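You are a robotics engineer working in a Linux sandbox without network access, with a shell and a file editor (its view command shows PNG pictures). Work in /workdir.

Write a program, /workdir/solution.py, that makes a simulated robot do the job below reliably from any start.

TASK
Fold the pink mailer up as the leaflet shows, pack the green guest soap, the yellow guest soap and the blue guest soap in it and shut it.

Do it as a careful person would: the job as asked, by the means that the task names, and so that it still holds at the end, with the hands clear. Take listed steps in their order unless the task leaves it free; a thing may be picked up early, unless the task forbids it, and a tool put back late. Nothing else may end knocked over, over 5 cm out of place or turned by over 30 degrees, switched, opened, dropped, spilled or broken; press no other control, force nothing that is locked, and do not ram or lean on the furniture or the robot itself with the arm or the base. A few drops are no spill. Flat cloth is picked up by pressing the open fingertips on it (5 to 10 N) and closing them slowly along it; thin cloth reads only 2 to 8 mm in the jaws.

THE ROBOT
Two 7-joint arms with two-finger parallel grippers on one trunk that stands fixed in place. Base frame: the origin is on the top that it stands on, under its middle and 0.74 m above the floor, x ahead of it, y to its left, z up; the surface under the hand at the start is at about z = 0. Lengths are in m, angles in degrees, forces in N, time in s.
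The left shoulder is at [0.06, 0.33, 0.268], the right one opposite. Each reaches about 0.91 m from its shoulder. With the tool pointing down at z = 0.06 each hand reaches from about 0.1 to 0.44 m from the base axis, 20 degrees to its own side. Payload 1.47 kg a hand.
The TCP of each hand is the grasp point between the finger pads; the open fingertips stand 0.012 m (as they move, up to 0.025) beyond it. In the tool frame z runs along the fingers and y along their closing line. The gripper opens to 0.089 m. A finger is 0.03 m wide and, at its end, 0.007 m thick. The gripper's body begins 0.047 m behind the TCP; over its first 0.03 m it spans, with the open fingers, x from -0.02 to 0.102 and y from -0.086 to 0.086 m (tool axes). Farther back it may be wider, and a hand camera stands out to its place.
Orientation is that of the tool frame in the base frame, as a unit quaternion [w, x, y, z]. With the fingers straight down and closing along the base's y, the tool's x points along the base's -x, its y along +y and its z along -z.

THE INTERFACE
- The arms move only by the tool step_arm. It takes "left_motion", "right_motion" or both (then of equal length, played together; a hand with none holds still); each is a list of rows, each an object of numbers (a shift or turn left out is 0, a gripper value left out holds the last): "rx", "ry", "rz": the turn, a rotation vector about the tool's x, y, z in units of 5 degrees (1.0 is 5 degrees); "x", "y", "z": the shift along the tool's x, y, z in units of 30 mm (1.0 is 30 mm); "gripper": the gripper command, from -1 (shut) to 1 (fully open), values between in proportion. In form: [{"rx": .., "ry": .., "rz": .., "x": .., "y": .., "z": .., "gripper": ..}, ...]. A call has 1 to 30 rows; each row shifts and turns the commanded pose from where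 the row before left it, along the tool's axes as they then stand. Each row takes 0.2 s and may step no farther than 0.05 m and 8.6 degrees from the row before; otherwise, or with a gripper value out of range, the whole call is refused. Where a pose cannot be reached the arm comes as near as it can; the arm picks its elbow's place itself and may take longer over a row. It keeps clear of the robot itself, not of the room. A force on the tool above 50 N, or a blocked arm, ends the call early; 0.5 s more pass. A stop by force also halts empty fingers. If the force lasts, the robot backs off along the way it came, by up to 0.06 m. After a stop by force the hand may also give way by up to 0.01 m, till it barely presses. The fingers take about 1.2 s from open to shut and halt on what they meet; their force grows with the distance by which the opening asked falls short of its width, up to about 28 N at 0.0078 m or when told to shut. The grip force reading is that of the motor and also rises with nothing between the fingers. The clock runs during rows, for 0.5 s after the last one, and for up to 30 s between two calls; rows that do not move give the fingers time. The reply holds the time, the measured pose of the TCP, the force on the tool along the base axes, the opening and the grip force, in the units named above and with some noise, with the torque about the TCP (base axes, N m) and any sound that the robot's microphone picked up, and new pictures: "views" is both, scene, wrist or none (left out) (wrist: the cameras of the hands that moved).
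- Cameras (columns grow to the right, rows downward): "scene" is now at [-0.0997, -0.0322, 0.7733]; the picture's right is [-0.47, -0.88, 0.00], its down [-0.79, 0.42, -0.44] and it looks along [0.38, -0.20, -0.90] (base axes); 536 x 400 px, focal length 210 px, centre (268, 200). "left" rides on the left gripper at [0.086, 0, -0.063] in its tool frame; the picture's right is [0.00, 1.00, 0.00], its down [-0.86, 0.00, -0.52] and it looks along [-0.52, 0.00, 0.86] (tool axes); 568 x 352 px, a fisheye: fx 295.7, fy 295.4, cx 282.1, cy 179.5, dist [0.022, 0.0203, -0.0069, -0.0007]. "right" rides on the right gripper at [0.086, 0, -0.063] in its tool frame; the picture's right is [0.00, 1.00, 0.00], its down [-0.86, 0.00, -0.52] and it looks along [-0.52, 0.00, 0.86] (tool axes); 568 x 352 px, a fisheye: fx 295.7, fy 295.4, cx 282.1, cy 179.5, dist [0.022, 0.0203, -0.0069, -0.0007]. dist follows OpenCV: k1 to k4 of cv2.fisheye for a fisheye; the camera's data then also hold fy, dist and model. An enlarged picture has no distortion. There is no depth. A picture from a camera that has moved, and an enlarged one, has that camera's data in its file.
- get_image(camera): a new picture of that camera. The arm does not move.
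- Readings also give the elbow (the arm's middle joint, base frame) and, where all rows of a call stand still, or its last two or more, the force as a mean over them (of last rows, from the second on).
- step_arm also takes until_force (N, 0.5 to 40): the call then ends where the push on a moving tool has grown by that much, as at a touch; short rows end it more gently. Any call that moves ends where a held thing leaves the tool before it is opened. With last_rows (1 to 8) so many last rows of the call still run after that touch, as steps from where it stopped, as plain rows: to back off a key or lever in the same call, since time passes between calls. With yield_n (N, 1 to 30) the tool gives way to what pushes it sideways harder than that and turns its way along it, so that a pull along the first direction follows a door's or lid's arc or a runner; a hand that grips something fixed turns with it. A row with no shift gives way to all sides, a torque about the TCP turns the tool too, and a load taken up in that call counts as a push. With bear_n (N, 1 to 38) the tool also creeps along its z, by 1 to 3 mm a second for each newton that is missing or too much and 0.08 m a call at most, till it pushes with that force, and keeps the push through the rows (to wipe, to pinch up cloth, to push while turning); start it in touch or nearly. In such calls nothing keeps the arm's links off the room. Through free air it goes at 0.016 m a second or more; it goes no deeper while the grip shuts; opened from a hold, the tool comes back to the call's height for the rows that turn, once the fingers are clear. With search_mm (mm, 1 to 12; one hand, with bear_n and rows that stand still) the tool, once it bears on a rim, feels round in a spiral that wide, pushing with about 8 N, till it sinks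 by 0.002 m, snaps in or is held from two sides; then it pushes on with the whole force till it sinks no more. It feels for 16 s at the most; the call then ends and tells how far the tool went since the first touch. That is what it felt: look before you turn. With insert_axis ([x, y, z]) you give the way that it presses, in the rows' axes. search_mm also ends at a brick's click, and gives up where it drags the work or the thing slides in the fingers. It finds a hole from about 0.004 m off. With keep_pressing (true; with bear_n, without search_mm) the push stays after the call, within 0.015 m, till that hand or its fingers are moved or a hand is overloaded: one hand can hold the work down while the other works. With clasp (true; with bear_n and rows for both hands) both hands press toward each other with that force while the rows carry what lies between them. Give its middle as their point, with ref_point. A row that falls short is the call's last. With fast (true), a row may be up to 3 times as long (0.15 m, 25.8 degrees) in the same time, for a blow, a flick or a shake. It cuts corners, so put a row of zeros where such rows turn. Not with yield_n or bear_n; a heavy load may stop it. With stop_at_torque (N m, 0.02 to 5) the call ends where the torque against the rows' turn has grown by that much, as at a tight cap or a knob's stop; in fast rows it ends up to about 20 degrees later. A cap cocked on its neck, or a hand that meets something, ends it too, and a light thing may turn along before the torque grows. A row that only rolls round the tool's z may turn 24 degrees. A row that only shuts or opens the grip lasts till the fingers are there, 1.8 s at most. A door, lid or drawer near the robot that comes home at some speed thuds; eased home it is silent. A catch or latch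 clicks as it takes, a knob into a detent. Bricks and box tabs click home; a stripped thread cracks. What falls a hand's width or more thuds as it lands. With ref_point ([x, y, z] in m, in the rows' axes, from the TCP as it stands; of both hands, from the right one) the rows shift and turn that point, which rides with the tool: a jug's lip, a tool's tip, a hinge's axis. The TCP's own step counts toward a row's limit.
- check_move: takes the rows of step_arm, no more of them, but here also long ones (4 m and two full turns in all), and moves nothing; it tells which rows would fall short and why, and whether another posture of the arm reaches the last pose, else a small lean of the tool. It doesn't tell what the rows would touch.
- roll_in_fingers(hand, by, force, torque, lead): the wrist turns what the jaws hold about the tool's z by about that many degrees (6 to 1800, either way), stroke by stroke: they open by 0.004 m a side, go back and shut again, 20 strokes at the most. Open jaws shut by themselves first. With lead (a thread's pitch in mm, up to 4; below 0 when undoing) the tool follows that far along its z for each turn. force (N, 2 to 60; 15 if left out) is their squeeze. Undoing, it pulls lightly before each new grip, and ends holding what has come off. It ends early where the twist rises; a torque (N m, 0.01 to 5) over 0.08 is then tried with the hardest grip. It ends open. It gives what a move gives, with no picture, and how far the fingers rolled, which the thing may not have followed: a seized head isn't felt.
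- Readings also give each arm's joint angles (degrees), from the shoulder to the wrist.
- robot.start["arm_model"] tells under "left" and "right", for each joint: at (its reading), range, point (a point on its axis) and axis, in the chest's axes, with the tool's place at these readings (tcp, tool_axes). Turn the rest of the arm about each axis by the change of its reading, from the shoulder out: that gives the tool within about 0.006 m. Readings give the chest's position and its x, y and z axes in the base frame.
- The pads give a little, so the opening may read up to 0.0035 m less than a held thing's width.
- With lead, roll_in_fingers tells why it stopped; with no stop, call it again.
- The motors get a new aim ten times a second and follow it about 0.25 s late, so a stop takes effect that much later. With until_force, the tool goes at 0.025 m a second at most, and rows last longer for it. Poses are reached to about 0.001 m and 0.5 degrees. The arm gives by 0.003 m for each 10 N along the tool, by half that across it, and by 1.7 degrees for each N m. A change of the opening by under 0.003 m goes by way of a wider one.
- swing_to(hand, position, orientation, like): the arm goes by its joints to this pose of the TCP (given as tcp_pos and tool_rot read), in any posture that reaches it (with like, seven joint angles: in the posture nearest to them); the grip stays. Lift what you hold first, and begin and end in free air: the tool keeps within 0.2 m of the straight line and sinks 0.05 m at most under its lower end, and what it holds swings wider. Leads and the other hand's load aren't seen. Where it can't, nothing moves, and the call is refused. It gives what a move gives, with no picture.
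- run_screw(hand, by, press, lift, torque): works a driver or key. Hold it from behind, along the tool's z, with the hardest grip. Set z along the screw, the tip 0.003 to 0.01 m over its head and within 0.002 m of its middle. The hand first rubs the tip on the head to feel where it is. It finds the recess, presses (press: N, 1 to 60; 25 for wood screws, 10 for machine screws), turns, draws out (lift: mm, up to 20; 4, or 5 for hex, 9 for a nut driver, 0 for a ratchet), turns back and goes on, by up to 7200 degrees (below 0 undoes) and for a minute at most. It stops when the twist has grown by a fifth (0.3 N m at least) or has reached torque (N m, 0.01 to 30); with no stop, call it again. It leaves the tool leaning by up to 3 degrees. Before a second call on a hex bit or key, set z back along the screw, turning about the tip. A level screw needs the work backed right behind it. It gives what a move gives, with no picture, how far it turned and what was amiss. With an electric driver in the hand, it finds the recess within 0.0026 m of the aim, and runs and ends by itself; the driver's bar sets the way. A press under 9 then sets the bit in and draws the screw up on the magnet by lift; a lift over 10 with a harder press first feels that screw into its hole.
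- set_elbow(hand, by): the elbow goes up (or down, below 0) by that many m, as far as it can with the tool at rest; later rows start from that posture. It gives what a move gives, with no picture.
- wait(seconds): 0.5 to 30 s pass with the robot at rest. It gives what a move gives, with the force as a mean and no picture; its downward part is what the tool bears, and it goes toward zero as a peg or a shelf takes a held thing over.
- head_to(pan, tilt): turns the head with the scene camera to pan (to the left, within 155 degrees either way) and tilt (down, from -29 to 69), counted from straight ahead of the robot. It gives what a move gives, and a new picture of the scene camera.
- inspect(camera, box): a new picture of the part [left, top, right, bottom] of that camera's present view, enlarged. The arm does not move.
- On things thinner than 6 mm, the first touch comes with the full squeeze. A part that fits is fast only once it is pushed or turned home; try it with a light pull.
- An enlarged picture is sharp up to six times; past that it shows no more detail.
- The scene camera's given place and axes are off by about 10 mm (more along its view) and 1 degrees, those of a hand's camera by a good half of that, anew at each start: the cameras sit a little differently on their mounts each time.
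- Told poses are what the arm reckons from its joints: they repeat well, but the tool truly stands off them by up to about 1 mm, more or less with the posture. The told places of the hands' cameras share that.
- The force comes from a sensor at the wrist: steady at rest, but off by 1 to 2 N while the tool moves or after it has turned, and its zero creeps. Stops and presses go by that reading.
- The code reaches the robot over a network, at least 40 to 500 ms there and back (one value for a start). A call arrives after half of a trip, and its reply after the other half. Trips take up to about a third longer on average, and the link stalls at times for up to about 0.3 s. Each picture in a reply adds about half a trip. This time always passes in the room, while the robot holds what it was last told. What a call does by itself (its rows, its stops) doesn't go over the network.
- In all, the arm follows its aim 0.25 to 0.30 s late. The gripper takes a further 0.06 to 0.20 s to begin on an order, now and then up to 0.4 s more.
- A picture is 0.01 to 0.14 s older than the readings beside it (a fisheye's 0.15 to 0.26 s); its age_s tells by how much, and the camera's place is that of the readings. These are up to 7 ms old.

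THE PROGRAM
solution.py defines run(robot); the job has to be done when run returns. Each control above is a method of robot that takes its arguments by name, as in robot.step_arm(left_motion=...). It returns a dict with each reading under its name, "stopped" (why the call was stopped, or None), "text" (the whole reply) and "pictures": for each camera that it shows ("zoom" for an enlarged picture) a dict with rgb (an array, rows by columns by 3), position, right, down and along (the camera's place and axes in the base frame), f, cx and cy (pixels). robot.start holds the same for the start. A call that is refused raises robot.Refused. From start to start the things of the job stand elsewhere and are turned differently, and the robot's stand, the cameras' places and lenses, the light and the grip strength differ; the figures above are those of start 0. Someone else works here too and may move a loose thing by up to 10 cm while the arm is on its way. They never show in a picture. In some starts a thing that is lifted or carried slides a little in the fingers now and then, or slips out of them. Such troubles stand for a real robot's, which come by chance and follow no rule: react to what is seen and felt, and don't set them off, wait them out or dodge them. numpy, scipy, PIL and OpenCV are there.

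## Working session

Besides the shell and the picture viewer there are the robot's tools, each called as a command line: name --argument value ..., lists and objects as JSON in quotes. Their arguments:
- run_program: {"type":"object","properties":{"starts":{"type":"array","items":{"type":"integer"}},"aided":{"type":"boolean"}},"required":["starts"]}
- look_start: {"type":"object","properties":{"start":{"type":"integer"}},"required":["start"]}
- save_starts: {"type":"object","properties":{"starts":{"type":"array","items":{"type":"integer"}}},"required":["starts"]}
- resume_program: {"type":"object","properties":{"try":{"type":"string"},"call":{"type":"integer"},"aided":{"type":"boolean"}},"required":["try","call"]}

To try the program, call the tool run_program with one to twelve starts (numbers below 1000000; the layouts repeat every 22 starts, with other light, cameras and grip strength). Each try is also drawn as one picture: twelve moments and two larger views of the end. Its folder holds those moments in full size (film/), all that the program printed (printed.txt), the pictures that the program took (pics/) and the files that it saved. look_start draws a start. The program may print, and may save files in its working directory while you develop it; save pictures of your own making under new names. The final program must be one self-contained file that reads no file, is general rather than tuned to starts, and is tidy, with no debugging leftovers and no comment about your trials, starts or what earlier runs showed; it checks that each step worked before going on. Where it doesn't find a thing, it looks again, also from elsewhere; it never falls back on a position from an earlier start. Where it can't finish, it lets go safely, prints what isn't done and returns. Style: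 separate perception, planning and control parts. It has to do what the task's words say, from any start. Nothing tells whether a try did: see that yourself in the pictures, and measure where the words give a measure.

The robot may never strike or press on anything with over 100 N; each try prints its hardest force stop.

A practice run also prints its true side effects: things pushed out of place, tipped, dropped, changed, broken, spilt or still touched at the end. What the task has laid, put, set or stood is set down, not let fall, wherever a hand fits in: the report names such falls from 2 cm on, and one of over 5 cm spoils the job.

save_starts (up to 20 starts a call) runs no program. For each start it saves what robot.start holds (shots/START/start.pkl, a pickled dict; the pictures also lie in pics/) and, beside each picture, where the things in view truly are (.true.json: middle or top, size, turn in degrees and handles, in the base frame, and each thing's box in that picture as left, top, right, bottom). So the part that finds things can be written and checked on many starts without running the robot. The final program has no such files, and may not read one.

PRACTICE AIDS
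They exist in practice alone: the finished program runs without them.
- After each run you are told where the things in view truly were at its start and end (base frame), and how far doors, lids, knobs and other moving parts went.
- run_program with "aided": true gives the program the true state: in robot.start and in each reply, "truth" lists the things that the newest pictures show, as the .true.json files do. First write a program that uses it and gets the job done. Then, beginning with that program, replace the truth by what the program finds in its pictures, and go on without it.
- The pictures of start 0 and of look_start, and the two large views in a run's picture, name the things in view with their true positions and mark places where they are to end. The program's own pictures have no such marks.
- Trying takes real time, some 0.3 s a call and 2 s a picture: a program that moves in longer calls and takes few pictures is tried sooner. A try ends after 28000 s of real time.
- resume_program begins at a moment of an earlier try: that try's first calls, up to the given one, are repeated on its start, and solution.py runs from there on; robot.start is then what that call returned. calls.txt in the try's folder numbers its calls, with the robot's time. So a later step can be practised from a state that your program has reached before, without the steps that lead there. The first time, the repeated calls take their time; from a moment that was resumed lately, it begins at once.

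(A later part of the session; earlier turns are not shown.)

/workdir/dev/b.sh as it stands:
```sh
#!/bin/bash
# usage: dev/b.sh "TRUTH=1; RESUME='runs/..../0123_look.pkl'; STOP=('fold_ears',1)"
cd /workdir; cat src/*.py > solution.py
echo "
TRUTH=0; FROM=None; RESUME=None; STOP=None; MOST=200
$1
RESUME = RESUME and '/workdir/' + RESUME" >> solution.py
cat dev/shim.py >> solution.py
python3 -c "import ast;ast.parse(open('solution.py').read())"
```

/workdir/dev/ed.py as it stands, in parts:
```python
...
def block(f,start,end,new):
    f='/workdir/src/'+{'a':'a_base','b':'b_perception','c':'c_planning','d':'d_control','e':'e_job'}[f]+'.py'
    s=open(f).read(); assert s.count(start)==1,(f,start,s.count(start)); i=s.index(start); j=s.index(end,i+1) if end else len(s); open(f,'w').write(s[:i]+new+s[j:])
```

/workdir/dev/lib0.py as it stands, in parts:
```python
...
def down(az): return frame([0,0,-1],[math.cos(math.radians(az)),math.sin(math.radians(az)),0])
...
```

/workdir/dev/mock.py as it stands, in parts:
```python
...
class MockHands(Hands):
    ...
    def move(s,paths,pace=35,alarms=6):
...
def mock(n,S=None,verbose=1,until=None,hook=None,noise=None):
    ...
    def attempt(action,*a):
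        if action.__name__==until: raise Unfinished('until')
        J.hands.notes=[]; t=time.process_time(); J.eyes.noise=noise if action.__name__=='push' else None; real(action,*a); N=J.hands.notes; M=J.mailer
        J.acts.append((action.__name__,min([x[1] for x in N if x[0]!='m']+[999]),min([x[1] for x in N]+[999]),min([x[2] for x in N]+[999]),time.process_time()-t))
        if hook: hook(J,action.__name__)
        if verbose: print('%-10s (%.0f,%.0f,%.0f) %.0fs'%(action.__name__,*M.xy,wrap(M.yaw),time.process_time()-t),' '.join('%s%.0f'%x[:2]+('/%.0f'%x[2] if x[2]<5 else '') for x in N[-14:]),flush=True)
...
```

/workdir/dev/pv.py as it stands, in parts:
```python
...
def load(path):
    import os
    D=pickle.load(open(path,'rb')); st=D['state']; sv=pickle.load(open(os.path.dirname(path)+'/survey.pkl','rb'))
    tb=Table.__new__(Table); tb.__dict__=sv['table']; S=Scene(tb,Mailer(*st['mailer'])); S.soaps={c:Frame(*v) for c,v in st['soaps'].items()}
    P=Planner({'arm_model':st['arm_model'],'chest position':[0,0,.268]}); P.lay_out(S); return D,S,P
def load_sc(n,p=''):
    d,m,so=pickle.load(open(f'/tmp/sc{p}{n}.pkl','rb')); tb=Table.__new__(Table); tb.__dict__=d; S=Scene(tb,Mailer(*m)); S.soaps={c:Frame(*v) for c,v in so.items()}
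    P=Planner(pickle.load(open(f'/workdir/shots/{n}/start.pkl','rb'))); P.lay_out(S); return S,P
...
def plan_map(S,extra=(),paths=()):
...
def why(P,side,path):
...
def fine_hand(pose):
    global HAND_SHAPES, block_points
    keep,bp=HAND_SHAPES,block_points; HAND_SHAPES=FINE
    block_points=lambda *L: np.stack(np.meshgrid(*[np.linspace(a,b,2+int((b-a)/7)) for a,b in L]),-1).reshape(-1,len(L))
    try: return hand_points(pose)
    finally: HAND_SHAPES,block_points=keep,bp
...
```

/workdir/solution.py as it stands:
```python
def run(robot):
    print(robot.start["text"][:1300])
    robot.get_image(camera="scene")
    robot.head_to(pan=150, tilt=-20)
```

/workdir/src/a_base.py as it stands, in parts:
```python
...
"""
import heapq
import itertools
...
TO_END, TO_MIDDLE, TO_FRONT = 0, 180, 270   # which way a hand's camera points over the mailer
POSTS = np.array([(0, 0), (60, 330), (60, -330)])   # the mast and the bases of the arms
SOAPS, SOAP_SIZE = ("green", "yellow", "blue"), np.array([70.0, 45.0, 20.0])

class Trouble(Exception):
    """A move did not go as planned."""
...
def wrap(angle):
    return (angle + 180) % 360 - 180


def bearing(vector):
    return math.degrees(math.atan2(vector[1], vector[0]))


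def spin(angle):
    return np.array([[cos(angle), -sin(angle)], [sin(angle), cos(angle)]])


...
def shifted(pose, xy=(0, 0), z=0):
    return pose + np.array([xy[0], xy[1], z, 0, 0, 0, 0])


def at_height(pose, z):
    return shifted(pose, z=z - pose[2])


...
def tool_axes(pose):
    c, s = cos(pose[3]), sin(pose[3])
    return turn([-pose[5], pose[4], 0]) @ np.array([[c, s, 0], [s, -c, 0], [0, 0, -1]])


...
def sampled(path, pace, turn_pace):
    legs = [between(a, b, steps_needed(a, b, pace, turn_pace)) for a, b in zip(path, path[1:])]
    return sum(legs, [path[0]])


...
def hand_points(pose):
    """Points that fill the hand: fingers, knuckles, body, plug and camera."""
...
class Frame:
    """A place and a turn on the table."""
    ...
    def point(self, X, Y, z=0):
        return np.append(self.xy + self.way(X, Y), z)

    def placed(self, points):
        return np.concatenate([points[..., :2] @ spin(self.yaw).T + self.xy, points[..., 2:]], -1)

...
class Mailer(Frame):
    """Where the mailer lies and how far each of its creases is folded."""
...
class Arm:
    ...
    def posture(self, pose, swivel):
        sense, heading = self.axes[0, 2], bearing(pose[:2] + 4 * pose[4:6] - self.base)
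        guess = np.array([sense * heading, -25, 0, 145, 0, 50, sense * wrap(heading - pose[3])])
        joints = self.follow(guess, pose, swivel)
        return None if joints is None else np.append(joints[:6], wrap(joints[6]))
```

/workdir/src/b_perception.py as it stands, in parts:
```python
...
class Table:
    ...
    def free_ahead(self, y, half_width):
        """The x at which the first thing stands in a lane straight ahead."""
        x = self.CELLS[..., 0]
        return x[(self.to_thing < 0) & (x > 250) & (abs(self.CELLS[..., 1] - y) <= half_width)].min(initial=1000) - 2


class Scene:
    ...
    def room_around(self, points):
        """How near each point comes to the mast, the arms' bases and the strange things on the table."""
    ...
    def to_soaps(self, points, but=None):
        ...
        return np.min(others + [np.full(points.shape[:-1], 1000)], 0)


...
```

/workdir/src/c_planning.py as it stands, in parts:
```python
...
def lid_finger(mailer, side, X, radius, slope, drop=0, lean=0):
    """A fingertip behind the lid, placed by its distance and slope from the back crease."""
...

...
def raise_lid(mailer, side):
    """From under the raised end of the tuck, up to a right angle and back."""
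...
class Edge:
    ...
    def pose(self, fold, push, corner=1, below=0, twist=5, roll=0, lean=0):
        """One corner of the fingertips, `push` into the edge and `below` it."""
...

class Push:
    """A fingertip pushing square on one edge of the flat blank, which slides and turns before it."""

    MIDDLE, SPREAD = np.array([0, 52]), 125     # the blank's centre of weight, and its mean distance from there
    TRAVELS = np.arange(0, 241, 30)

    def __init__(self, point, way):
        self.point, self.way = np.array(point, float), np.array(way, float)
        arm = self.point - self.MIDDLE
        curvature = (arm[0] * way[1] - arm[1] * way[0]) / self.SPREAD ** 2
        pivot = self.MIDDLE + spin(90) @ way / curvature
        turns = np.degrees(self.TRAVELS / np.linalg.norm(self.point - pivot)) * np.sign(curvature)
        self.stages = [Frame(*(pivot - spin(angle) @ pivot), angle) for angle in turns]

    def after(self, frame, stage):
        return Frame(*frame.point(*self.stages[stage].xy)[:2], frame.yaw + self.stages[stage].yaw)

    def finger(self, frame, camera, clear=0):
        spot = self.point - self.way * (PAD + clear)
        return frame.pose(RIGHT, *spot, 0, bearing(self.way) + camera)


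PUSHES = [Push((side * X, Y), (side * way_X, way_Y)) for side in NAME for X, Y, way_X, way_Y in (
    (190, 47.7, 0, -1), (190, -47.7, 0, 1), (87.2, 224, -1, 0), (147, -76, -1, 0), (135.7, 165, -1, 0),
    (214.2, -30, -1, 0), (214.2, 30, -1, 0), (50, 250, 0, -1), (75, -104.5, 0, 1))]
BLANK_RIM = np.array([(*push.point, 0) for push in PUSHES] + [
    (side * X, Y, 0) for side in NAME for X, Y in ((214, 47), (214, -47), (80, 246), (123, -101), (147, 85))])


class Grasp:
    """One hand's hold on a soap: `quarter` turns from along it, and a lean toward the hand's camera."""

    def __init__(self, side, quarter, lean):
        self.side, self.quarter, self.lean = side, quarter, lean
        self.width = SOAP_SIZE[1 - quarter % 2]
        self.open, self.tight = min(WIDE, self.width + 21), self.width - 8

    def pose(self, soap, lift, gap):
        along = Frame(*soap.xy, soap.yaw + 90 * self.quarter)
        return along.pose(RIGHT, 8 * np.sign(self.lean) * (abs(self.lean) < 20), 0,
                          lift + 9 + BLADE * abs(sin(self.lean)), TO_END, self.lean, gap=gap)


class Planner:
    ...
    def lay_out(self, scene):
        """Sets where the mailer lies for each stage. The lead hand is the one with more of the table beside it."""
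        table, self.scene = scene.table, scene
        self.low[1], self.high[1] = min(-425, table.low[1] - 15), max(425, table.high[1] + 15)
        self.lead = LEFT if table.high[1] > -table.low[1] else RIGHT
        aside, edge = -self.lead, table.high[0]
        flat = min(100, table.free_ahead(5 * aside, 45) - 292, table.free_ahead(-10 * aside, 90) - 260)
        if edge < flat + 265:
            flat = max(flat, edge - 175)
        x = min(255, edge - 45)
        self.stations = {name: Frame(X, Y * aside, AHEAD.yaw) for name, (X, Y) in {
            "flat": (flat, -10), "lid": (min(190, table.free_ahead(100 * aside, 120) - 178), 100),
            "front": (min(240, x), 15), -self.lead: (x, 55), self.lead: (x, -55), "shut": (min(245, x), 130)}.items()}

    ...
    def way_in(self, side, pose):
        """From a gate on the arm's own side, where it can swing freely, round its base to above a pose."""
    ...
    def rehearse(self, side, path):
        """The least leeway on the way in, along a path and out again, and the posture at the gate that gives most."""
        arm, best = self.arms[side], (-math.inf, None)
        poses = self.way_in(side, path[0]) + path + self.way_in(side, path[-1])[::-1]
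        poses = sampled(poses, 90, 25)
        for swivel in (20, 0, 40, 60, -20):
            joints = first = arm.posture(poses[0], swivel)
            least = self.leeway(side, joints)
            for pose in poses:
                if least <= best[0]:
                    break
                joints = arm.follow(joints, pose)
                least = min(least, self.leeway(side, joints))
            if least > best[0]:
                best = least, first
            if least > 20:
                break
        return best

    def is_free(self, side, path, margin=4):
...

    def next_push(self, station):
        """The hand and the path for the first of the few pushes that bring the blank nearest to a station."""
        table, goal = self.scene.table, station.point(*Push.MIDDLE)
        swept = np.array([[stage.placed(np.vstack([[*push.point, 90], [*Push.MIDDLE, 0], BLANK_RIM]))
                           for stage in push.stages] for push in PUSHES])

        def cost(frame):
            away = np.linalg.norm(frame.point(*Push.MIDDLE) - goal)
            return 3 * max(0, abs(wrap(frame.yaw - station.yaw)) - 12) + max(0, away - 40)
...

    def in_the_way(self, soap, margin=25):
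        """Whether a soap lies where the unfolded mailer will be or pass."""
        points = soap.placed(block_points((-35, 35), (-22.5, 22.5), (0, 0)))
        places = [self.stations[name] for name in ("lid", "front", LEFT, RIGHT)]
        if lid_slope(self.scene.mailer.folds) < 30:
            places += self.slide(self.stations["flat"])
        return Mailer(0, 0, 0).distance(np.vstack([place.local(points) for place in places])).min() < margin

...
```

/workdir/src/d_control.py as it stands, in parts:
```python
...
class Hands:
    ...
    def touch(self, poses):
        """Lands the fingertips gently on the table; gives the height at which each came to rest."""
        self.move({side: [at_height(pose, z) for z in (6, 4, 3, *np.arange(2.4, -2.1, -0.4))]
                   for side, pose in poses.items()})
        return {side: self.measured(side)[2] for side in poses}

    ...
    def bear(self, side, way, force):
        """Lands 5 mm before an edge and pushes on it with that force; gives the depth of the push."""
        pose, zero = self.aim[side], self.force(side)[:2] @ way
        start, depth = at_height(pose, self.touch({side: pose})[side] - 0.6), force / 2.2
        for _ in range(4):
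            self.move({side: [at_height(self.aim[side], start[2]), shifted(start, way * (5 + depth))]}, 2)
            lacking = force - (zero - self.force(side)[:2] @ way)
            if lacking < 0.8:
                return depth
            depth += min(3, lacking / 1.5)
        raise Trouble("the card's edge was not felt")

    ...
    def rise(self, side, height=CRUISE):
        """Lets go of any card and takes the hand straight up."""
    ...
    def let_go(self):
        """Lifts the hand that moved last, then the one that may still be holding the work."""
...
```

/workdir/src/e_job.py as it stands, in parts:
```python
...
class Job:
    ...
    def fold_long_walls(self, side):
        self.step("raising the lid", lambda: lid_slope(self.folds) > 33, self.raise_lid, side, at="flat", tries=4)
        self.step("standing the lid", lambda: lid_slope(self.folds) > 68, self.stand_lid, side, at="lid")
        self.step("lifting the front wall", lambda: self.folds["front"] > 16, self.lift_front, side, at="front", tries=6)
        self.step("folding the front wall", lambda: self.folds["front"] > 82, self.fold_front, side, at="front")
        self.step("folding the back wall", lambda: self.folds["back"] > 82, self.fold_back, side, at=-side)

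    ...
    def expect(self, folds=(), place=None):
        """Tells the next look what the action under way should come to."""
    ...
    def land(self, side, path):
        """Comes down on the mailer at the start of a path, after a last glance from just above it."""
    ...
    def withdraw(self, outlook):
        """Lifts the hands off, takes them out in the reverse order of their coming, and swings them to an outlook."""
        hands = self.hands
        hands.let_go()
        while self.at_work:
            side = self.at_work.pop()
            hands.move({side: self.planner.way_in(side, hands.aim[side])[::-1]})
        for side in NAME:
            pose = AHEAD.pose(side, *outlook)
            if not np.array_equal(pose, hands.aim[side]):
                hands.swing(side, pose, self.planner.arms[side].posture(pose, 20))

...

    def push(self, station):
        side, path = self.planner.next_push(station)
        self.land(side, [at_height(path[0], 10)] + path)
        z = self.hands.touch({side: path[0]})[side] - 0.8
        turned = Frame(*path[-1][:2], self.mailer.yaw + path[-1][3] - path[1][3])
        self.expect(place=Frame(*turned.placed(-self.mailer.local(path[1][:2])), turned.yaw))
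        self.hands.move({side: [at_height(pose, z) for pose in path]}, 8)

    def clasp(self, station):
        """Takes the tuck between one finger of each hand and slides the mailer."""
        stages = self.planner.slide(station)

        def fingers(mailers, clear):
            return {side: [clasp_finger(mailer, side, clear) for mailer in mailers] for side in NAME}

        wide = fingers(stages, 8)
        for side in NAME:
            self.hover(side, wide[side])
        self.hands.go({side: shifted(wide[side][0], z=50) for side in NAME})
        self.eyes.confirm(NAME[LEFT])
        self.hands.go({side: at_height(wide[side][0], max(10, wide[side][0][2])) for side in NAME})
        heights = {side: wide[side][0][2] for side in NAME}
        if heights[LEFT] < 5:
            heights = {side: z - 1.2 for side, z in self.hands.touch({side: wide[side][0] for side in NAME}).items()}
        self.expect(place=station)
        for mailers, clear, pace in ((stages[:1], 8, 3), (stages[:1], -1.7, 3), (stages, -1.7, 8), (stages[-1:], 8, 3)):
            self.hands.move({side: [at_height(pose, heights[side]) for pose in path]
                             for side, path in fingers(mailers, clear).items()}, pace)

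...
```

```bash
cd /workdir && python3 - <<'E'
import sys; sys.path.insert(0,'dev'); from ed import *
sub('c','''        """The least leeway on the way in, along a path and out again, and the posture at the gate that gives most."""
        arm, best = self.arms[side], (-math.inf, None)
        poses = self.way_in(side, path[0]) + path + self.way_in(side, path[-1])[::-1]
        poses = sampled(poses, 90, 25)
''','''        """The best posture at the gate for the way in, along a path and out again."""
        return self.best_posture(side, sampled(self.way_in(side, path[0]) + path + self.way_in(side, path[-1])[::-1], 90, 25))

    def best_posture(self, side, poses):
        """The least leeway on the way through some poses, and the posture at the first that leaves most of it."""
        arm, best = self.arms[side], (-math.inf, None)
''')
sub('e','''        hands.let_go()
        while self.at_work:
            side = self.at_work.pop()
''','''        hands.rise(hands.busy)
        while self.at_work:
            side = self.at_work.pop()
            hands.rise(side)
''')
sub('e',"self.planner.arms[side].posture(pose, 20))","self.planner.best_posture(side, [pose])[1])")
E
python3 dev/mock.py 16 | tail -7; dev/b.sh ""
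```

```text
carry      (245,-130,-90) 0s Sl377 m133 Sl377
bend_tuck  (245,-130,-90) 0s Sl380 m176 Sr244 m20 Sl407 Sr380
fold_tuck  (245,-130,-90) 0s Sl380 m176 Sr234 m36 Sl410 Sr380
fold_lid   (245,-130,-90) 0s Sl380 m176 Sr232 m23 Sl417 Sr375
tuck_in    (245,-130,-90) 0s Sl380 m176 Sr243 m40 Sl431 Sr380
press_lid  (245,-130,-90) 0s Sl380 m176 Sr231 m24 Sl392 Sr380
done
```

run_program --starts '[16,1,9]' --aided true

```text
start 16: the program ran to its end; ended at 2041 s after 833 calls; force stops 0; side effects: none; picture: runs/087_start16/film.png
truly, at the start (base frame, m): pink mailer middle [0.143, -0.045, 0.002], turned -88.0 degrees; green guest soap middle [0.342, 0.171, 0.01], turned -135.0 degrees; pink mailer inside top [0.147, -0.045, 0.003], turned -88.0 degrees; yellow guest soap middle [0.182, 0.256, 0.01], turned 6.0 degrees; blue guest soap middle [0.217, -0.326, 0.01], turned 120.0 degrees; mailer leaflet middle [0.503, -0.093, 0.133], turned -92.0 degrees; coffee soap bar middle [0.378, 0.33, 0.029], turned -92.0 degrees; pink mailer right lid wing middle [0.303, -0.15, 0.002], turned to 0.0 degrees (shut 90.0, open 0.0); pink mailer left lid wing middle [0.294, 0.072, 0.002], turned to 0.0 degrees (shut 90.0, open 0.0); pink mailer right back ear middle [0.225, -0.164, 0.002], turned to 0.0 degrees (shut 90.0, open 0.0); pink mailer tuck flap middle [0.371, -0.036, 0.002], turned to -0.0 degrees (shut 90.0, open 0.0); pink mailer lid middle [0.298, -0.039, 0.002], turned to -0.0 degrees (shut 90.0, open 0.0); pink mailer back wall middle [0.222, -0.042, 0.002], turned to -0.0 degrees (shut 90.0, open 0.0); pink mailer left back ear middle [0.215, 0.08, 0.002], turned to 0.0 degrees (shut 90.0, open 0.0); pink mailer right outer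 wall middle [0.149, -0.175, 0.002], turned to -0.0 degrees (shut 90.0, open 0.0); pink mailer right wall top middle [0.15, -0.205, 0.002], turned to 0.0 degrees (shut 90.0, open 0.0)
truly, at the end (base frame, m): pink mailer middle [0.255, -0.148, 0.002], turned -90.0 degrees; pink mailer right wall top middle [0.256, -0.248, 0.055], turned to 86.5 degrees (shut 90.0, open 0.0); pink mailer lid middle [0.255, -0.148, 0.053], turned to 89.9 degrees (shut 90.0, open 0.0); pink mailer right lid wing middle [0.255, -0.238, 0.034], turned to 96.1 degrees (shut 90.0, open 0.0); pink mailer right inner wall middle [0.255, -0.245, 0.029], turned to 92.7 degrees (shut 90.0, open 0.0); pink mailer right outer wall middle [0.256, -0.252, 0.028], turned to 89.5 degrees (shut 90.0, open 0.0); pink mailer back wall middle [0.306, -0.148, 0.028], turned to 91.4 degrees (shut 90.0, open 0.0); coffee soap bar middle [0.378, 0.33, 0.029], turned -92.0 degrees; pink mailer tuck flap middle [0.206, -0.149, 0.029], turned to 89.6 degrees (shut 90.0, open 0.0); pink mailer front wall middle [0.203, -0.149, 0.028], turned to 89.0 degrees (shut 90.0, open 0.0); pink mailer left wall top middle [0.254, -0.048, 0.055], turned to 87.1 degrees (shut 90.0, open 0.0); mailer leaflet middle [0.503, -0.093, 0.133], turned -92.0 degrees; pink mailer left lid wing middle [0.254, -0.057, 0.034], turned to 91.3 degrees (shut 90.0, open 0.0); pink mailer left inner wall middle [0.254, -0.052, 0.029], turned to 92.1 degrees (shut 90.0, open 0.0); pink mailer left outer wall middle [0.254, -0.045, 0.028], turned to 89.5 degrees (shut 90.0, open 0.0); pink mailer left front ear middle [0.224, -0.048, 0.027], turned to 89.8 degrees (shut 90.0, open 0.0)
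truly, parts that move: pink mailer right lid wing turns from 90 (shut) to 0 (open) degrees: 0 at the start, -0.9 to 163.9 on the way, 96.1 at the end; pink mailer left lid wing turns from 90 (shut) to 0 (open) degrees: 0 at the start, 0 to 162.8 on the way, 91.3 at the end; pink mailer right back ear turns from 90 (shut) to 0 (open) degrees: 0 at the start, -24.6 to 172 on the way, 89.4 at the end; pink mailer tuck flap turns from 90 (shut) to 0 (open) degrees: -0 at the start, -0.1 to 117.7 on the way, 89.6 at the end; pink mailer lid turns from 90 (shut) to 0 (open) degrees: -0 at the start, -0 to 90 on the way, 89.9 at the end; pink mailer back wall turns from 90 (shut) to 0 (open) degrees: -0 at the start, -0 to 146.4 on the way, 91.4 at the end; pink mailer left back ear turns from 90 (shut) to 0 (open) degrees: 0 at the start, -24.6 to 165.2 on the way, 89.5 at the end; pink mailer right outer wall turns from 90 (shut) to 0 (open) degrees: -0 at the start, -0 to 90.7 on the way, 89.5 at the end
The mailer is folded, packed and shut.

start 1: the program ran to its end; ended at 1818 s after 832 calls; force stops 0; side effects: none; picture: runs/087_start1/film.png
truly, at the start (base frame, m): pink mailer middle [0.142, -0.131, 0.002], turned -84.0 degrees; green guest soap middle [0.297, 0.123, 0.01], turned 48.0 degrees; pink mailer inside top [0.146, -0.131, 0.003], turned -84.0 degrees; yellow guest soap middle [0.017, 0.218, 0.01], turned 141.0 degrees; blue guest soap middle [0.25, -0.337, 0.01], turned -127.0 degrees; mailer leaflet middle [0.519, -0.049, 0.133], turned -94.0 degrees; pink mailer tuck flap middle [0.369, -0.109, 0.002], turned to -0.0 degrees (shut 90.0, open 0.0); pink mailer left lid wing middle [0.286, -0.006, 0.002], turned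 to 0.0 degrees (shut 90.0, open 0.0); pink mailer lid middle [0.296, -0.116, 0.002], turned to -0.0 degrees (shut 90.0, open 0.0); pink mailer right lid wing middle [0.308, -0.227, 0.002], turned to 0.0 degrees (shut 90.0, open 0.0); pink mailer left back ear middle [0.207, -0.002, 0.002], turned to 0.0 degrees (shut 90.0, open 0.0); coffee soap bar middle [0.378, 0.28, 0.029], turned -92.0 degrees; pink mailer right back ear middle [0.231, -0.246, 0.002], turned to 0.0 degrees (shut 90.0, open 0.0); pink mailer back wall middle [0.22, -0.124, 0.002], turned to -0.0 degrees (shut 90.0, open 0.0); pink mailer right inner wall middle [0.161, -0.319, 0.002], turned to 0.0 degrees (shut 90.0, open 0.0); pink mailer right wall top middle [0.158, -0.291, 0.002], turned to 0.0 degrees (shut 90.0, open 0.0)
truly, at the end (base frame, m): pink mailer middle [0.253, -0.145, 0.002], turned -90.0 degrees; pink mailer right wall top middle [0.253, -0.246, 0.055], turned to 86.7 degrees (shut 90.0, open 0.0); pink mailer lid middle [0.253, -0.145, 0.053], turned to 90.1 degrees (shut 90.0, open 0.0); pink mailer right lid wing middle [0.253, -0.236, 0.034], turned to 94.5 degrees (shut 90.0, open 0.0); pink mailer right inner wall middle [0.253, -0.242, 0.029], turned to 92.5 degrees (shut 90.0, open 0.0); pink mailer right outer wall middle [0.253, -0.249, 0.028], turned to 89.5 degrees (shut 90.0, open 0.0); coffee soap bar middle [0.378, 0.28, 0.029], turned -92.0 degrees; pink mailer back wall middle [0.304, -0.145, 0.028], turned to 91.4 degrees (shut 90.0, open 0.0); pink mailer tuck flap middle [0.204, -0.145, 0.029], turned to 89.4 degrees (shut 90.0, open 0.0); pink mailer front wall middle [0.201, -0.145, 0.028], turned to 89.0 degrees (shut 90.0, open 0.0); pink mailer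 left wall top middle [0.253, -0.045, 0.055], turned to 87.3 degrees (shut 90.0, open 0.0); pink mailer left lid wing middle [0.253, -0.054, 0.034], turned to 90.4 degrees (shut 90.0, open 0.0); pink mailer left inner wall middle [0.253, -0.049, 0.029], turned to 92.0 degrees (shut 90.0, open 0.0); pink mailer left outer wall middle [0.253, -0.042, 0.028], turned to 89.5 degrees (shut 90.0, open 0.0); pink mailer left front ear middle [0.224, -0.045, 0.027], turned to 89.9 degrees (shut 90.0, open 0.0); mailer leaflet middle [0.519, -0.049, 0.133], turned -94.0 degrees
truly, parts that move: pink mailer tuck flap turns from 90 (shut) to 0 (open) degrees: -0 at the start, -0.1 to 115.7 on the way, 89.4 at the end; pink mailer left lid wing turns from 90 (shut) to 0 (open) degrees: 0 at the start, 0 to 164.8 on the way, 90.4 at the end; pink mailer lid turns from 90 (shut) to 0 (open) degrees: -0 at the start, -0.3 to 90.2 on the way, 90.1 at the end; pink mailer right lid wing turns from 90 (shut) to 0 (open) degrees: 0 at the start, 0 to 161.7 on the way, 94.5 at the end; pink mailer left back ear turns from 90 (shut) to 0 (open) degrees: 0 at the start, -26.6 to 166.2 on the way, 89.9 at the end; pink mailer right back ear turns from 90 (shut) to 0 (open) degrees: 0 at the start, -26.6 to 168.2 on the way, 89.4 at the end; pink mailer back wall turns from 90 (shut) to 0 (open) degrees: -0 at the start, -0 to 147.1 on the way, 91.4 at the end; pink mailer right inner wall turns from 90 (shut) to 0 (open) degrees: 0 at the start, 0 to 109 on the way, 92.5 at the end
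The mailer is folded, packed and shut.

start 9: the program ran to its end; ended at 145 s after 93 calls; force stops 0; side effects: none; picture: runs/087_start9/film.png
truly, at the start (base frame, m): pink mailer middle [0.11, 0.151, 0.002], turned -95.0 degrees; green guest soap middle [0.214, 0.475, 0.01], turned -135.0 degrees; pink mailer inside top [0.114, 0.15, 0.003], turned -95.0 degrees; yellow guest soap middle [0.058, 0.537, 0.01], turned -12.0 degrees; blue guest soap middle [0.22, -0.076, 0.01], turned -143.0 degrees; mailer leaflet middle [0.456, 0.052, 0.133], turned -100.0 degrees; pink mailer tuck flap middle [0.336, 0.13, 0.002], turned to -0.0 degrees (shut 90.0, open 0.0); pink mailer right lid wing middle [0.254, 0.026, 0.002], turned to 0.0 degrees (shut 90.0, open 0.0); pink mailer lid middle [0.264, 0.136, 0.002], turned to -0.0 degrees (shut 90.0, open 0.0); pink mailer right back ear middle [0.175, 0.022, 0.002], turned to 0.0 degrees (shut 90.0, open 0.0); pink mailer left lid wing middle [0.275, 0.247, 0.002], turned to 0.0 degrees (shut 90.0, open 0.0); pink mailer back wall middle [0.188, 0.143, 0.002], turned to -0.0 degrees (shut 90.0, open 0.0); coffee soap bar middle [0.378, 0.53, 0.029], turned -92.0 degrees
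truly, at the end (base frame, m): pink mailer middle [0.049, -0.008, 0.002], turned -91.0 degrees; green guest soap middle [0.214, 0.475, 0.01], turned -135.0 degrees; pink mailer inside top [0.053, -0.008, 0.003], turned -91.0 degrees; yellow guest soap middle [0.058, 0.537, 0.01], turned -12.0 degrees; blue guest soap middle [0.383, -0.273, 0.01], turned -170.0 degrees; mailer leaflet middle [0.456, 0.052, 0.133], turned -100.0 degrees; pink mailer right lid wing middle [0.203, -0.121, 0.002], turned to 0.0 degrees (shut 90.0, open 0.0); pink mailer left lid wing middle [0.206, 0.102, 0.002], turned to 0.0 degrees (shut 90.0, open 0.0); pink mailer right back ear middle [0.124, -0.131, 0.002], turned to 0.0 degrees (shut 90.0, open 0.0); pink mailer left back ear middle [0.127, 0.114, 0.002], turned to 0.0 degrees (shut 90.0, open 0.0); pink mailer tuck flap middle [0.276, -0.01, 0.002], turned to -0.0 degrees (shut 90.0, open 0.0); pink mailer lid middle [0.204, -0.009, 0.002], turned to 0.0 degrees (shut 90.0, open 0.0); pink mailer left inner wall middle [0.051, 0.181, 0.002], turned to -0.0 degrees (shut 90.0, open 0.0); pink mailer right inner wall middle [0.047, -0.197, 0.002], turned to -0.0 degrees (shut 90.0, open 0.0); coffee soap bar middle [0.378, 0.53, 0.029], turned -92.0 degrees; pink mailer right wall top middle [0.047, -0.168, 0.002], turned to 0.0 degrees (shut 90.0, open 0.0)
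truly, parts that move: pink mailer tuck flap turns from 90 (shut) to 0 (open) degrees: -0 at the start, -0 to -0 on the way, -0 at the end; pink mailer right lid wing turns from 90 (shut) to 0 (open) degrees: 0 at the start, 0 to 0 on the way, 0 at the end; pink mailer lid turns from 90 (shut) to 0 (open) degrees: -0 at the start, -0 to -0 on the way, 0 at the end; pink mailer right back ear turns from 90 (shut) to 0 (open) degrees: 0 at the start, 0 to 0 on the way, 0 at the end; pink mailer left lid wing turns from 90 (shut) to 0 (open) degrees: 0 at the start, 0 to 0 on the way, 0 at the end; pink mailer back wall turns from 90 (shut) to 0 (open) degrees: -0 at the start, -0 to -0 on the way, -0 at the end; pink mailer left back ear turns from 90 (shut) to 0 (open) degrees: 0 at the start, 0 to 0 on the way, 0 at the end; pink mailer left inner wall turns from 90 (shut) to 0 (open) degrees: 0 at the start, 0 to 0 on the way, -0 at the end
raise lid: the arm has no room for that
raise lid: the arm has no room for that
raise lid: the arm has no room for that
raise lid: the arm has no room for that
Not done, nor anything after it: raising the lid.
```

View /workdir/runs/087_start1/film.png

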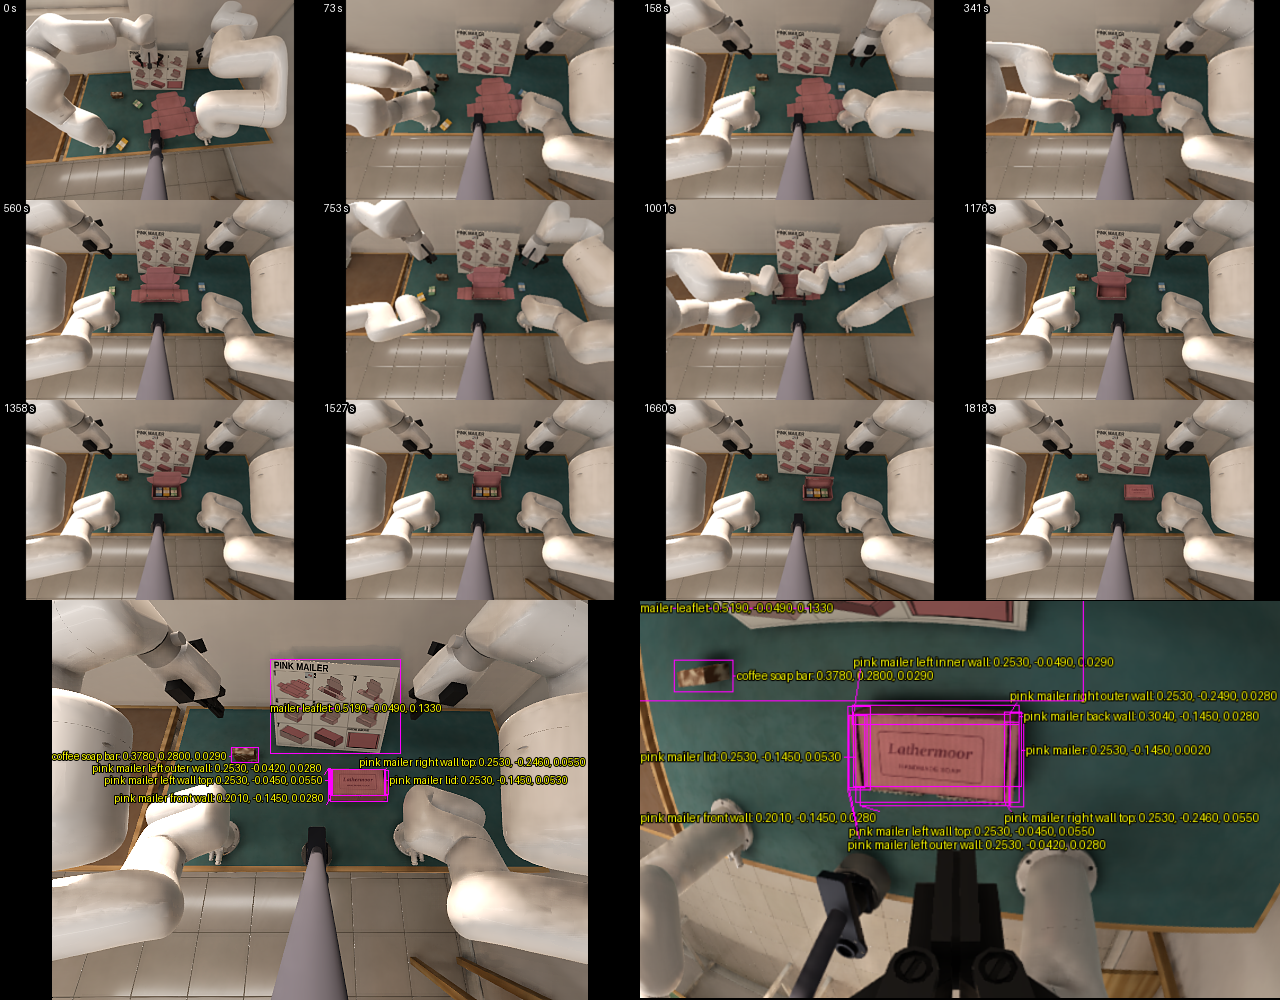

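```bash
cd /workdir; mkdir -p keep && cp -r src keep/src_087
cat > dev/s.sh <<'E'
#!/bin/bash
# one-line summary per start of a run
for d in /workdir/runs/$1*; do echo "== $(basename $d)"; grep '^ACT\|^TROUBLE' $d/log.txt | awk '/^ACT/{if($3==p)n++; else{if(p)printf "%s%s ",p,(n>1?"x"n:""); p=$3;n=1}} /^TROUBLE/{s=$0; sub(/ \[\(.*/,"",s); printf "<%s: %s> ",p,substr(s,9,70)} END{print p (n>1?"x"n:"")}' | sed 's/ carry / /g; s/fold_/f_/g'; grep '^  #' $d/log.txt | grep -v 'left the tool' | sed -E 's/^  (#[0-9]+).* g[0-9.]+ /\1 /' | awk 'NF>1' | grep -v 'heard: click$' | cut -c1-110 | head -${2:-6}; done
E
chmod +x dev/s.sh; dev/s.sh 087; for s in 1 16; do grep -B2 'ACT.*fold_wing' runs/087_start$s/log.txt | head -2 | sed 's/ [FB]=.*{/ {/'; done
```

```text
== 087_start1
survey park_onex3 clasp raise_lid clasp stand_lid lift_front f_front f_back f_ears lift_side lock_side f_ears lift_side lock_side pack_next pack_nextx2 f_wing f_wing bend_tuck f_tuck f_lid tuck_in press_lid
== 087_start16
survey park_onex3 clasp raise_lid clasp stand_lid lift_front f_front f_back f_ears lift_side lock_side f_ears lift_side lock_side pack_next pack_nextx2 f_wing f_wing bend_tuck f_tuck f_lid tuck_in press_lid
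== 087_start9
survey park_one clasp <raise_lid: the arm has no room for that> <raise_lid: the arm has no room for that> <raise_lid: the arm has no room for that> <raise_lid: the arm has no room for that> raise_lidx4
LOOK #633 (255,53,-90.3) {'b': [264, 108, 1], 'g': [262, -4, 180], 'y': [261, 52, 177]}
TRUE      (255,55,-90.6) {'g': [260, -2, 180], 'y': [260, 53, -1], 'b': [261, 109, 0]}
LOOK #629 (254,55,-89.9) {'b': [265, 110, 0], 'g': [260, -2, 181], 'y': [259, 56, -1]}
TRUE      (254,55,-90.2) {'g': [259, -2, 1], 'y': [257, 55, 180], 'b': [262, 111, -1]}
```

```bash
cd /workdir && for s in 16 1 9; do ls -l --time-style=full-iso runs/087_start$s/{survey.pkl,log.txt,film.png,calls.txt} | awk '{print $7,$9}' | cut -c1-8,19-; done; du -sh runs; df -h /workdir | tail -1; cat > /tmp/t7.py <<'E'
exec(open('dev/mock.py').read())
D,S,P=load(sorted(glob.glob('runs/087_start9/*_look.pkl'))[-1]); M=S.mailer; s=P.lead; print(s,P.low,P.high,S.table.low,S.table.high,{k:v.xy.round() for k,v in P.stations.items()})
why(P,-s,P.way_in(-s,M.pose(-s, 75, -35, 12, 20, gap=WIDE))+[M.pose(-s, 75, -35, 12, 20, gap=WIDE)])
for x in (30,40,50,60,70,80,100,150,220):
    M=Mailer(x,P.stations['flat'].xy[1],-90); o=[]
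    for h in ((75,-35,12,20),(85,-35,12,20),(85,-25,12,20),(95,-35,12,20),(85,-35,12,20,0,5),(85,-35,12,10)):
        hp=M.pose(-s,*h,gap=WIDE); o.append((round(P.rehearse(-s,[hp])[0]),round(S.room_around(np.vstack([fine_hand(at_height(hp,z)) for z in range(2,250,20)])).min())))
    path=[lid_finger(M, s, 0, 202.5, 0)] + raise_lid(M, s)
    print(x,o,round(P.rehearse(s,path)[0]))
cv2.imwrite('/tmp/m.png',plan_map(S))
E
python3 /tmp/t7.py
```

```text
00:00:00 runs/087_start16/calls.txt
00:00:00 runs/087_start16/film.png
09:24:24 runs/087_start16/log.txt
08:59:21 runs/087_start16/survey.pkl
00:00:00 runs/087_start1/calls.txt
00:00:00 runs/087_start1/film.png
09:22:18 runs/087_start1/log.txt
08:59:20 runs/087_start1/survey.pkl
00:00:00 runs/087_start9/calls.txt
00:00:00 runs/087_start9/film.png
09:00:48 runs/087_start9/log.txt
08:59:19 runs/087_start9/survey.pkl
1.5G	runs
/dev/vda        252G  2.9G   79G   4% /
-1 [-260. -523.] [590. 823.] [ -28. -508.] [624. 808.] {'flat': array([ 50., -10.]), 'lid': array([168., 100.]), 'front': array([240.,  15.]), 1: array([255.,  55.]), -1: array([255., -55.]), 'shut': array([245., 130.])}
     sw 20 (-45, 16, 18, [14.0, -81.0, 190.0, -71.0, 0.0, 0.0, 89.0], [46.0, -63.0, 43.0, 155.0, 38.0, 82.0, 134.0], [-134.0, -481.0, 436.0])
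     sw 0 (-64, 10, 18, [14.0, -81.0, 190.0, -71.0, 0.0, 0.0, 89.0], [63.0, -53.0, 32.0, 156.0, 26.0, 73.0, 146.0], [-60.0, -500.0, 480.0])
     sw 40 (-24, 16, 18, [14.0, -81.0, 190.0, -71.0, 0.0, 0.0, 89.0], [25.0, -83.0, 50.0, 152.0, 51.0, 101.0, 118.0], [-217.0, -417.0, 336.0])
     sw 60 (-31, 16, 18, [14.0, -81.0, 190.0, -71.0, 0.0, 0.0, 89.0], [2.0, -109.0, 46.0, 149.0, 60.0, 128.0, 101.0], [-230.0, -302.0, 209.0])
     sw -20 (-106, 16, 18, [14.0, -81.0, 190.0, -71.0, 0.0, 0.0, 89.0], [82.0, -46.0, 16.0, 158.0, 12.0, 68.0, -201.0], [22.0, -504.0, 507.0])
30 [(-28, 4), (-40, 11), (-34, 11), (-52, 11), (-24, 10), (-40, 11)] 48
40 [(-23, 6), (-34, 11), (-26, 11), (-46, 11), (-22, 10), (-34, 11)] 55
50 [(-24, 6), (-26, 11), (-25, 11), (-39, 11), (-24, 10), (-26, 11)] 63
60 [(-25, 6), (-25, 11), (-27, 11), (-31, 10), (-25, 11), (-25, 11)] 71
70 [(-27, 6), (-27, 11), (-28, 11), (-27, 9), (-26, 11), (-27, 11)] 79
80 [(-28, 6), (-28, 11), (-29, 11), (-28, 9), (-27, 11), (-28, 11)] 79
100 [(-20, 6), (-27, 11), (-20, 16), (-30, 12), (-15, 14), (-27, 11)] 79
150 [(18, 12), (13, 18), (17, 22), (8, 26), (25, 20), (13, 19)] 62
220 [(40, 48), (35, 55), (40, 58), (30, 61), (49, 58), (35, 49)] -1
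```

```bash
cd /workdir && python3 - <<'E'
import sys; sys.path.insert(0,'dev'); from ed import *
sub('e','self.raise_lid, side, at="flat"','self.raise_lid, -side, at="flat"')
sub('c','table.free_ahead(5 * aside, 45) - 292, table.free_ahead(-10 * aside, 90) - 260','table.free_ahead(-5 * aside, 45) - 292, table.free_ahead(10 * aside, 90) - 260')
sub('c','"flat": (flat, -10)','"flat": (flat, 10)')
block('c','class Push:','class Grasp:','''class Push:
    """A fingertip pushing on one edge of the flat blank, which slides and turns before it."""

    MIDDLE, SPREAD = np.array([0, 52]), 125     # the blank's centre of weight, and its mean distance from there
    TRAVELS = np.arange(0, 201, 25)

    def __init__(self, point, way):
        self.point, self.way = np.array(point, float), np.array(way, float)
        arm = self.point - self.MIDDLE
        curvature = (arm[0] * way[1] - arm[1] * way[0]) / self.SPREAD ** 2
        pivot = self.MIDDLE + spin(90) @ way / curvature
        turns = np.degrees(self.TRAVELS / np.linalg.norm(self.point - pivot)) * np.sign(curvature)
        self.stages = [Frame(*(pivot - spin(angle) @ pivot), angle) for angle in turns]

    def after(self, frame, stage):
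        return Frame(*frame.point(*self.stages[stage].xy)[:2], frame.yaw + self.stages[stage].yaw)

    def finger(self, frame, side, clear=0):
        spot, way = frame.point(*self.point)[:2], frame.way(*self.way)
        thickness = abs(way @ tool_axes(table_finger(side, spot))[:2]) @ [BLADE, PAD, 3]
        return table_finger(side, spot - way * (thickness + clear))


PUSHES = [Push((side * X, Y), (side * way_X, way_Y)) for side in NAME for X, Y, way_X, way_Y in (
    (188, 47.7, 0, -1), (188, -47.7, 0, 1), (87.2, 222, -1, 0), (147, -76, -1, 0), (135.7, 165, -1, 0),
    (214.2, -28, -1, 0), (214.2, 28, -1, 0), (20, 250, 0, -1), (55, 250, 0, -1), (35, -104.5, 0, 1), (80, -104.5, 0, 1))]
BLANK_RIM = np.array([push.point for push in PUSHES] + [
    (side * X, Y) for side in NAME for X, Y in ((214, 47), (214, -47), (80, 246), (123, -101), (147, 85))])


def table_finger(side, spot):
    """Shut fingertips on the table; near the arm's base they only get there with the wrist leaning outward."""
    outward = spot - BASE[side]
    lean = np.interp(np.linalg.norm(outward), [110, 260], [36, 0])
    return Frame(*spot, bearing(outward)).pose(RIGHT, 0, 0, PAD * sin(lean), -90 * side, lean)


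''')
block('c','    def next_push(','    def in_the_way(','''    def finger_room(self):
        """A map of the table that is 1 where the nearer hand can put its fingertips down."""
        scene, table = self.scene, self.scene.table

        def fits(spot):
            side = LEFT if spot[1] > 0 else RIGHT
            pose = table_finger(side, spot)
            points = hand_points(pose)
            return (min(scene.room_around(points).min(), scene.to_soaps(points).min()) > 12
                    and self.best_posture(side, [pose])[0] > 8)

        spots, inset = table.CELLS[2::5, 2::5], table.inset[2::5, 2::5]
        room = (inset > 14) & (spots[..., 0] > 80) & (spots[..., 0] < 440) & (abs(spots[..., 1]) < 480)
        room[room] = [fits(spot) for spot in spots[room]]
        return np.kron(room, np.ones((5, 5)))

    def pushes_from(self, frame, finger_room):
        """Each push that the blank has room for: the hand, the push, how far it goes and whether it meets a soap."""
        table, points = self.scene.table, frame.placed(PUSHED_POINTS)
        finger, middle, rim = points[:, :, 0], points[:, :, 1], points[:, :, 2:]
        sides = np.where(finger[:, 0, 1] > 0, LEFT, RIGHT)
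        to_thing, to_soap = table.at(table.to_thing, rim).min(2), self.scene.to_soaps(rim).min(2)
        good = ((to_thing > np.minimum(15, to_thing[:, :1] - 1)) & (table.at(table.inset, middle) > 70)
                & (table.at(finger_room, finger) > 0.5) & (sides[:, None] * finger[..., 1] < 70))
        for number, stage in np.argwhere(np.cumprod(good, 1)[:, 1:]) + [0, 1]:
            yield sides[number], PUSHES[number], stage, to_soap[number, 1:stage + 1].min() < 12

    def next_push(self, station):
        """The hand, the path and the outcome of the first in a short series of pushes toward a station."""
        mailer, finger_room, count = self.scene.mailer, self.finger_room(), itertools.count()
        goal = np.minimum(station.point(*Push.MIDDLE), [self.scene.table.high[0] - 110, math.inf, 0])

        def pushes_left(frame):
            away = np.linalg.norm(frame.point(*Push.MIDDLE) - goal)
            return max(0, abs(wrap(frame.yaw - station.yaw)) - 12) / 22 + max(0, away - 45) / 45

        @functools.cache
        def first_move(side, push, stages):
            path = [push.finger(mailer, side, 8)] + [push.finger(push.after(mailer, k), side) for k in range(stages + 1)]
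            return self.is_free(side, path) and (side, path, push.after(mailer, stages))

        queue, seen = [(0, 0, 0, mailer, None)], set()
        while queue and len(seen) < 2500:
            _, _, cost, frame, first = heapq.heappop(queue)
            cell = (*(frame.xy // 20), frame.yaw // 8)
            if cell in seen or first and not first_move(*first):
                continue
            if first and not pushes_left(frame):
                return first_move(*first)
            seen.add(cell)
            for side, push, stage, meets_soap in self.pushes_from(frame, finger_room):
                after, spent = push.after(frame, stage), cost + 1 + 3 * meets_soap
                heapq.heappush(queue, (spent + pushes_left(after), next(count), spent, after, first or (side, push, stage)))
        raise Trouble("there is no room to turn the blank")

''')
sub('c','''(123, -101), (147, 85))])
''','''(123, -101), (147, 85))])
PUSHED_POINTS = np.array([[stage.placed(np.vstack([push.point - 14 * push.way, Push.MIDDLE, BLANK_RIM]) @ np.eye(2, 3))
                           for stage in push.stages] for push in PUSHES])
''')
sub('a','''POSTS = np.array([(0, 0), (60, 330), (60, -330)])   # the mast and the bases of the arms
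''','''BASE = {LEFT: np.array([60, 330]), RIGHT: np.array([60, -330])}
POSTS = np.array([(0, 0), *BASE.values()])  # the mast and the bases of the arms
''')
sub('a','import heapq','import functools\nimport heapq')
block('e','    def push(self, station):','    def clasp(','''    def push(self, station):
        side, path, outcome = self.planner.next_push(station)
        self.land(side, [shifted(path[0], z=10)] + path)
        z = self.hands.touch({side: path[0]})[side] - path[0][2] - 0.8
        self.expect(place=outcome)
        self.hands.move({side: [shifted(pose, z=z) for pose in path]}, 8)

''')
sub('d','''self.move({side: [at_height(pose, z) for z in (6, 4, 3, *np.arange(2.4, -2.1, -0.4))]''','''self.move({side: [shifted(pose, z=z) for z in (6, 4, 3, *np.arange(2.4, -2.1, -0.4))]''')
sub('d','self.touch({side: pose})[side]','self.touch({side: at_height(pose, 0)})[side]')
sub('e','''heights = {side: z - 1.2 for side, z in self.hands.touch({side: wide[side][0] for side in NAME}).items()}''','''landed = self.hands.touch({side: at_height(wide[side][0], 0) for side in NAME})
            heights = {side: z - 1.2 for side, z in landed.items()}''')
E
cat > /tmp/t3.py <<'E'
exec(open('dev/mock.py').read())
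ims=[]
def hook(J,a): ims.append(cv2.resize(plan_map(J.scene)[100:460,100:700],None,fx=.5,fy=.5,interpolation=cv2.INTER_AREA))
for n in map(int,sys.argv[1:]):
    print('==',n); J=mock(n,until='stand_lid',hook=hook); print(J.end,J.scene.table.low,J.scene.table.high)
ims+=[ims[0]*0]*(-len(ims)%6)
cv2.imwrite('/tmp/m.png',np.vstack([np.hstack(ims[i:i+6]) for i in range(0,len(ims),6)]))
E
sed -i 's/^        if hook: hook(J,action.__name__)/        if hook: hook(J,action.__name__)\n        if not N: raise Unfinished("idle "+action.__name__)/' dev/mock.py; python3 /tmp/t3.py 3 5 12 | cut -c1-110
```

```text
== 3
survey     (145,171,92) 0s m291/-335 Sl117/-335 Sr140/-9 Sl310 Sr151 Sl151 Sr250 Sl303 Sr338
push: there is no room to turn the blank
idle push [-376. -456.] [280. 856.]
== 5
survey     (142,-133,71) 0s m277/-355 Sl277/-8 Sr403/-355 Sl310 Sr151 Sl151 Sr250 Sl303 Sr338
push: there is no room to turn the blank
idle push [-367.95 -855.95] [282.16 459.25]
== 12
survey     (156,151,-59) 0s m371/-356 Sl192/-355 Sr208/2 Sl310 Sr151 Sl151 Sr250 Sl303 Sr338
push       (113,162,-85) 2s Sl380 m159 Sl380
clasp      (100,10,-90) 0s Sl379 m437 Sr405 m84 Sl395 Sr373
raise_lid  (100,10,-90) 0s Sl379 m271 Sr334 m81 Sl340 Sr340
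clasp      (190,100,-90) 0s Sl380 m276 Sr244 m98 Sl385 Sr373
until [ -32. -412.] [628. 904.]
```

```bash
cd /workdir && cat > /tmp/t8.py <<'E'
exec(open('dev/mock.py').read())
ims=[]
for n in (3,5):
    S,P=load_sc(n,'p'); t=time.time(); R=P.finger_room(); print(time.time()-t,P.stations['flat'].xy,P.low,P.high,[c for c in S.soaps if P.in_the_way(S.soaps[c])])
    im=plan_map(S).copy(); m=cv2.resize(R,None,fx=2,fy=2,interpolation=0)[::-1,::-1][:,100:900]>0.5; im[m]=im[m]//2+np.uint8([100,60,0]); ims.append(im[170:480,100:700])
    o={}
    for s,p,k,soap in P.pushes_from(S.mailer,R): o[(s,*p.point)]=(k,p.after(S.mailer,k).point(0,52)[:2].round(),round(p.after(S.mailer,k).yaw),soap)
    for k,v in o.items(): print(np.array(k),*v)
cv2.imwrite('/tmp/m.png',np.hstack(ims))
E
python3 /tmp/t8.py
```

```text
1.2394359111785889 [105.  10.] [-260. -471.] [590. 871.] []
[   1.  -188.   -47.7] 2 [ 79. 170.] 82 False
[  -1. -147.  -76.] 3 [ 88. 200.] 107 False
[   1.  -214.2  -28. ] 5 [ 78. 237.] 113 True
[ -1. 147. -76.] 3 [ 91. 138.] 78 False
1.4083795547485352 [107.16 -10.  ] [-260.   -870.95] [590.   474.25] []
[ -1.  188.   47.7] 6 [ 130. -142.] 40 False
```

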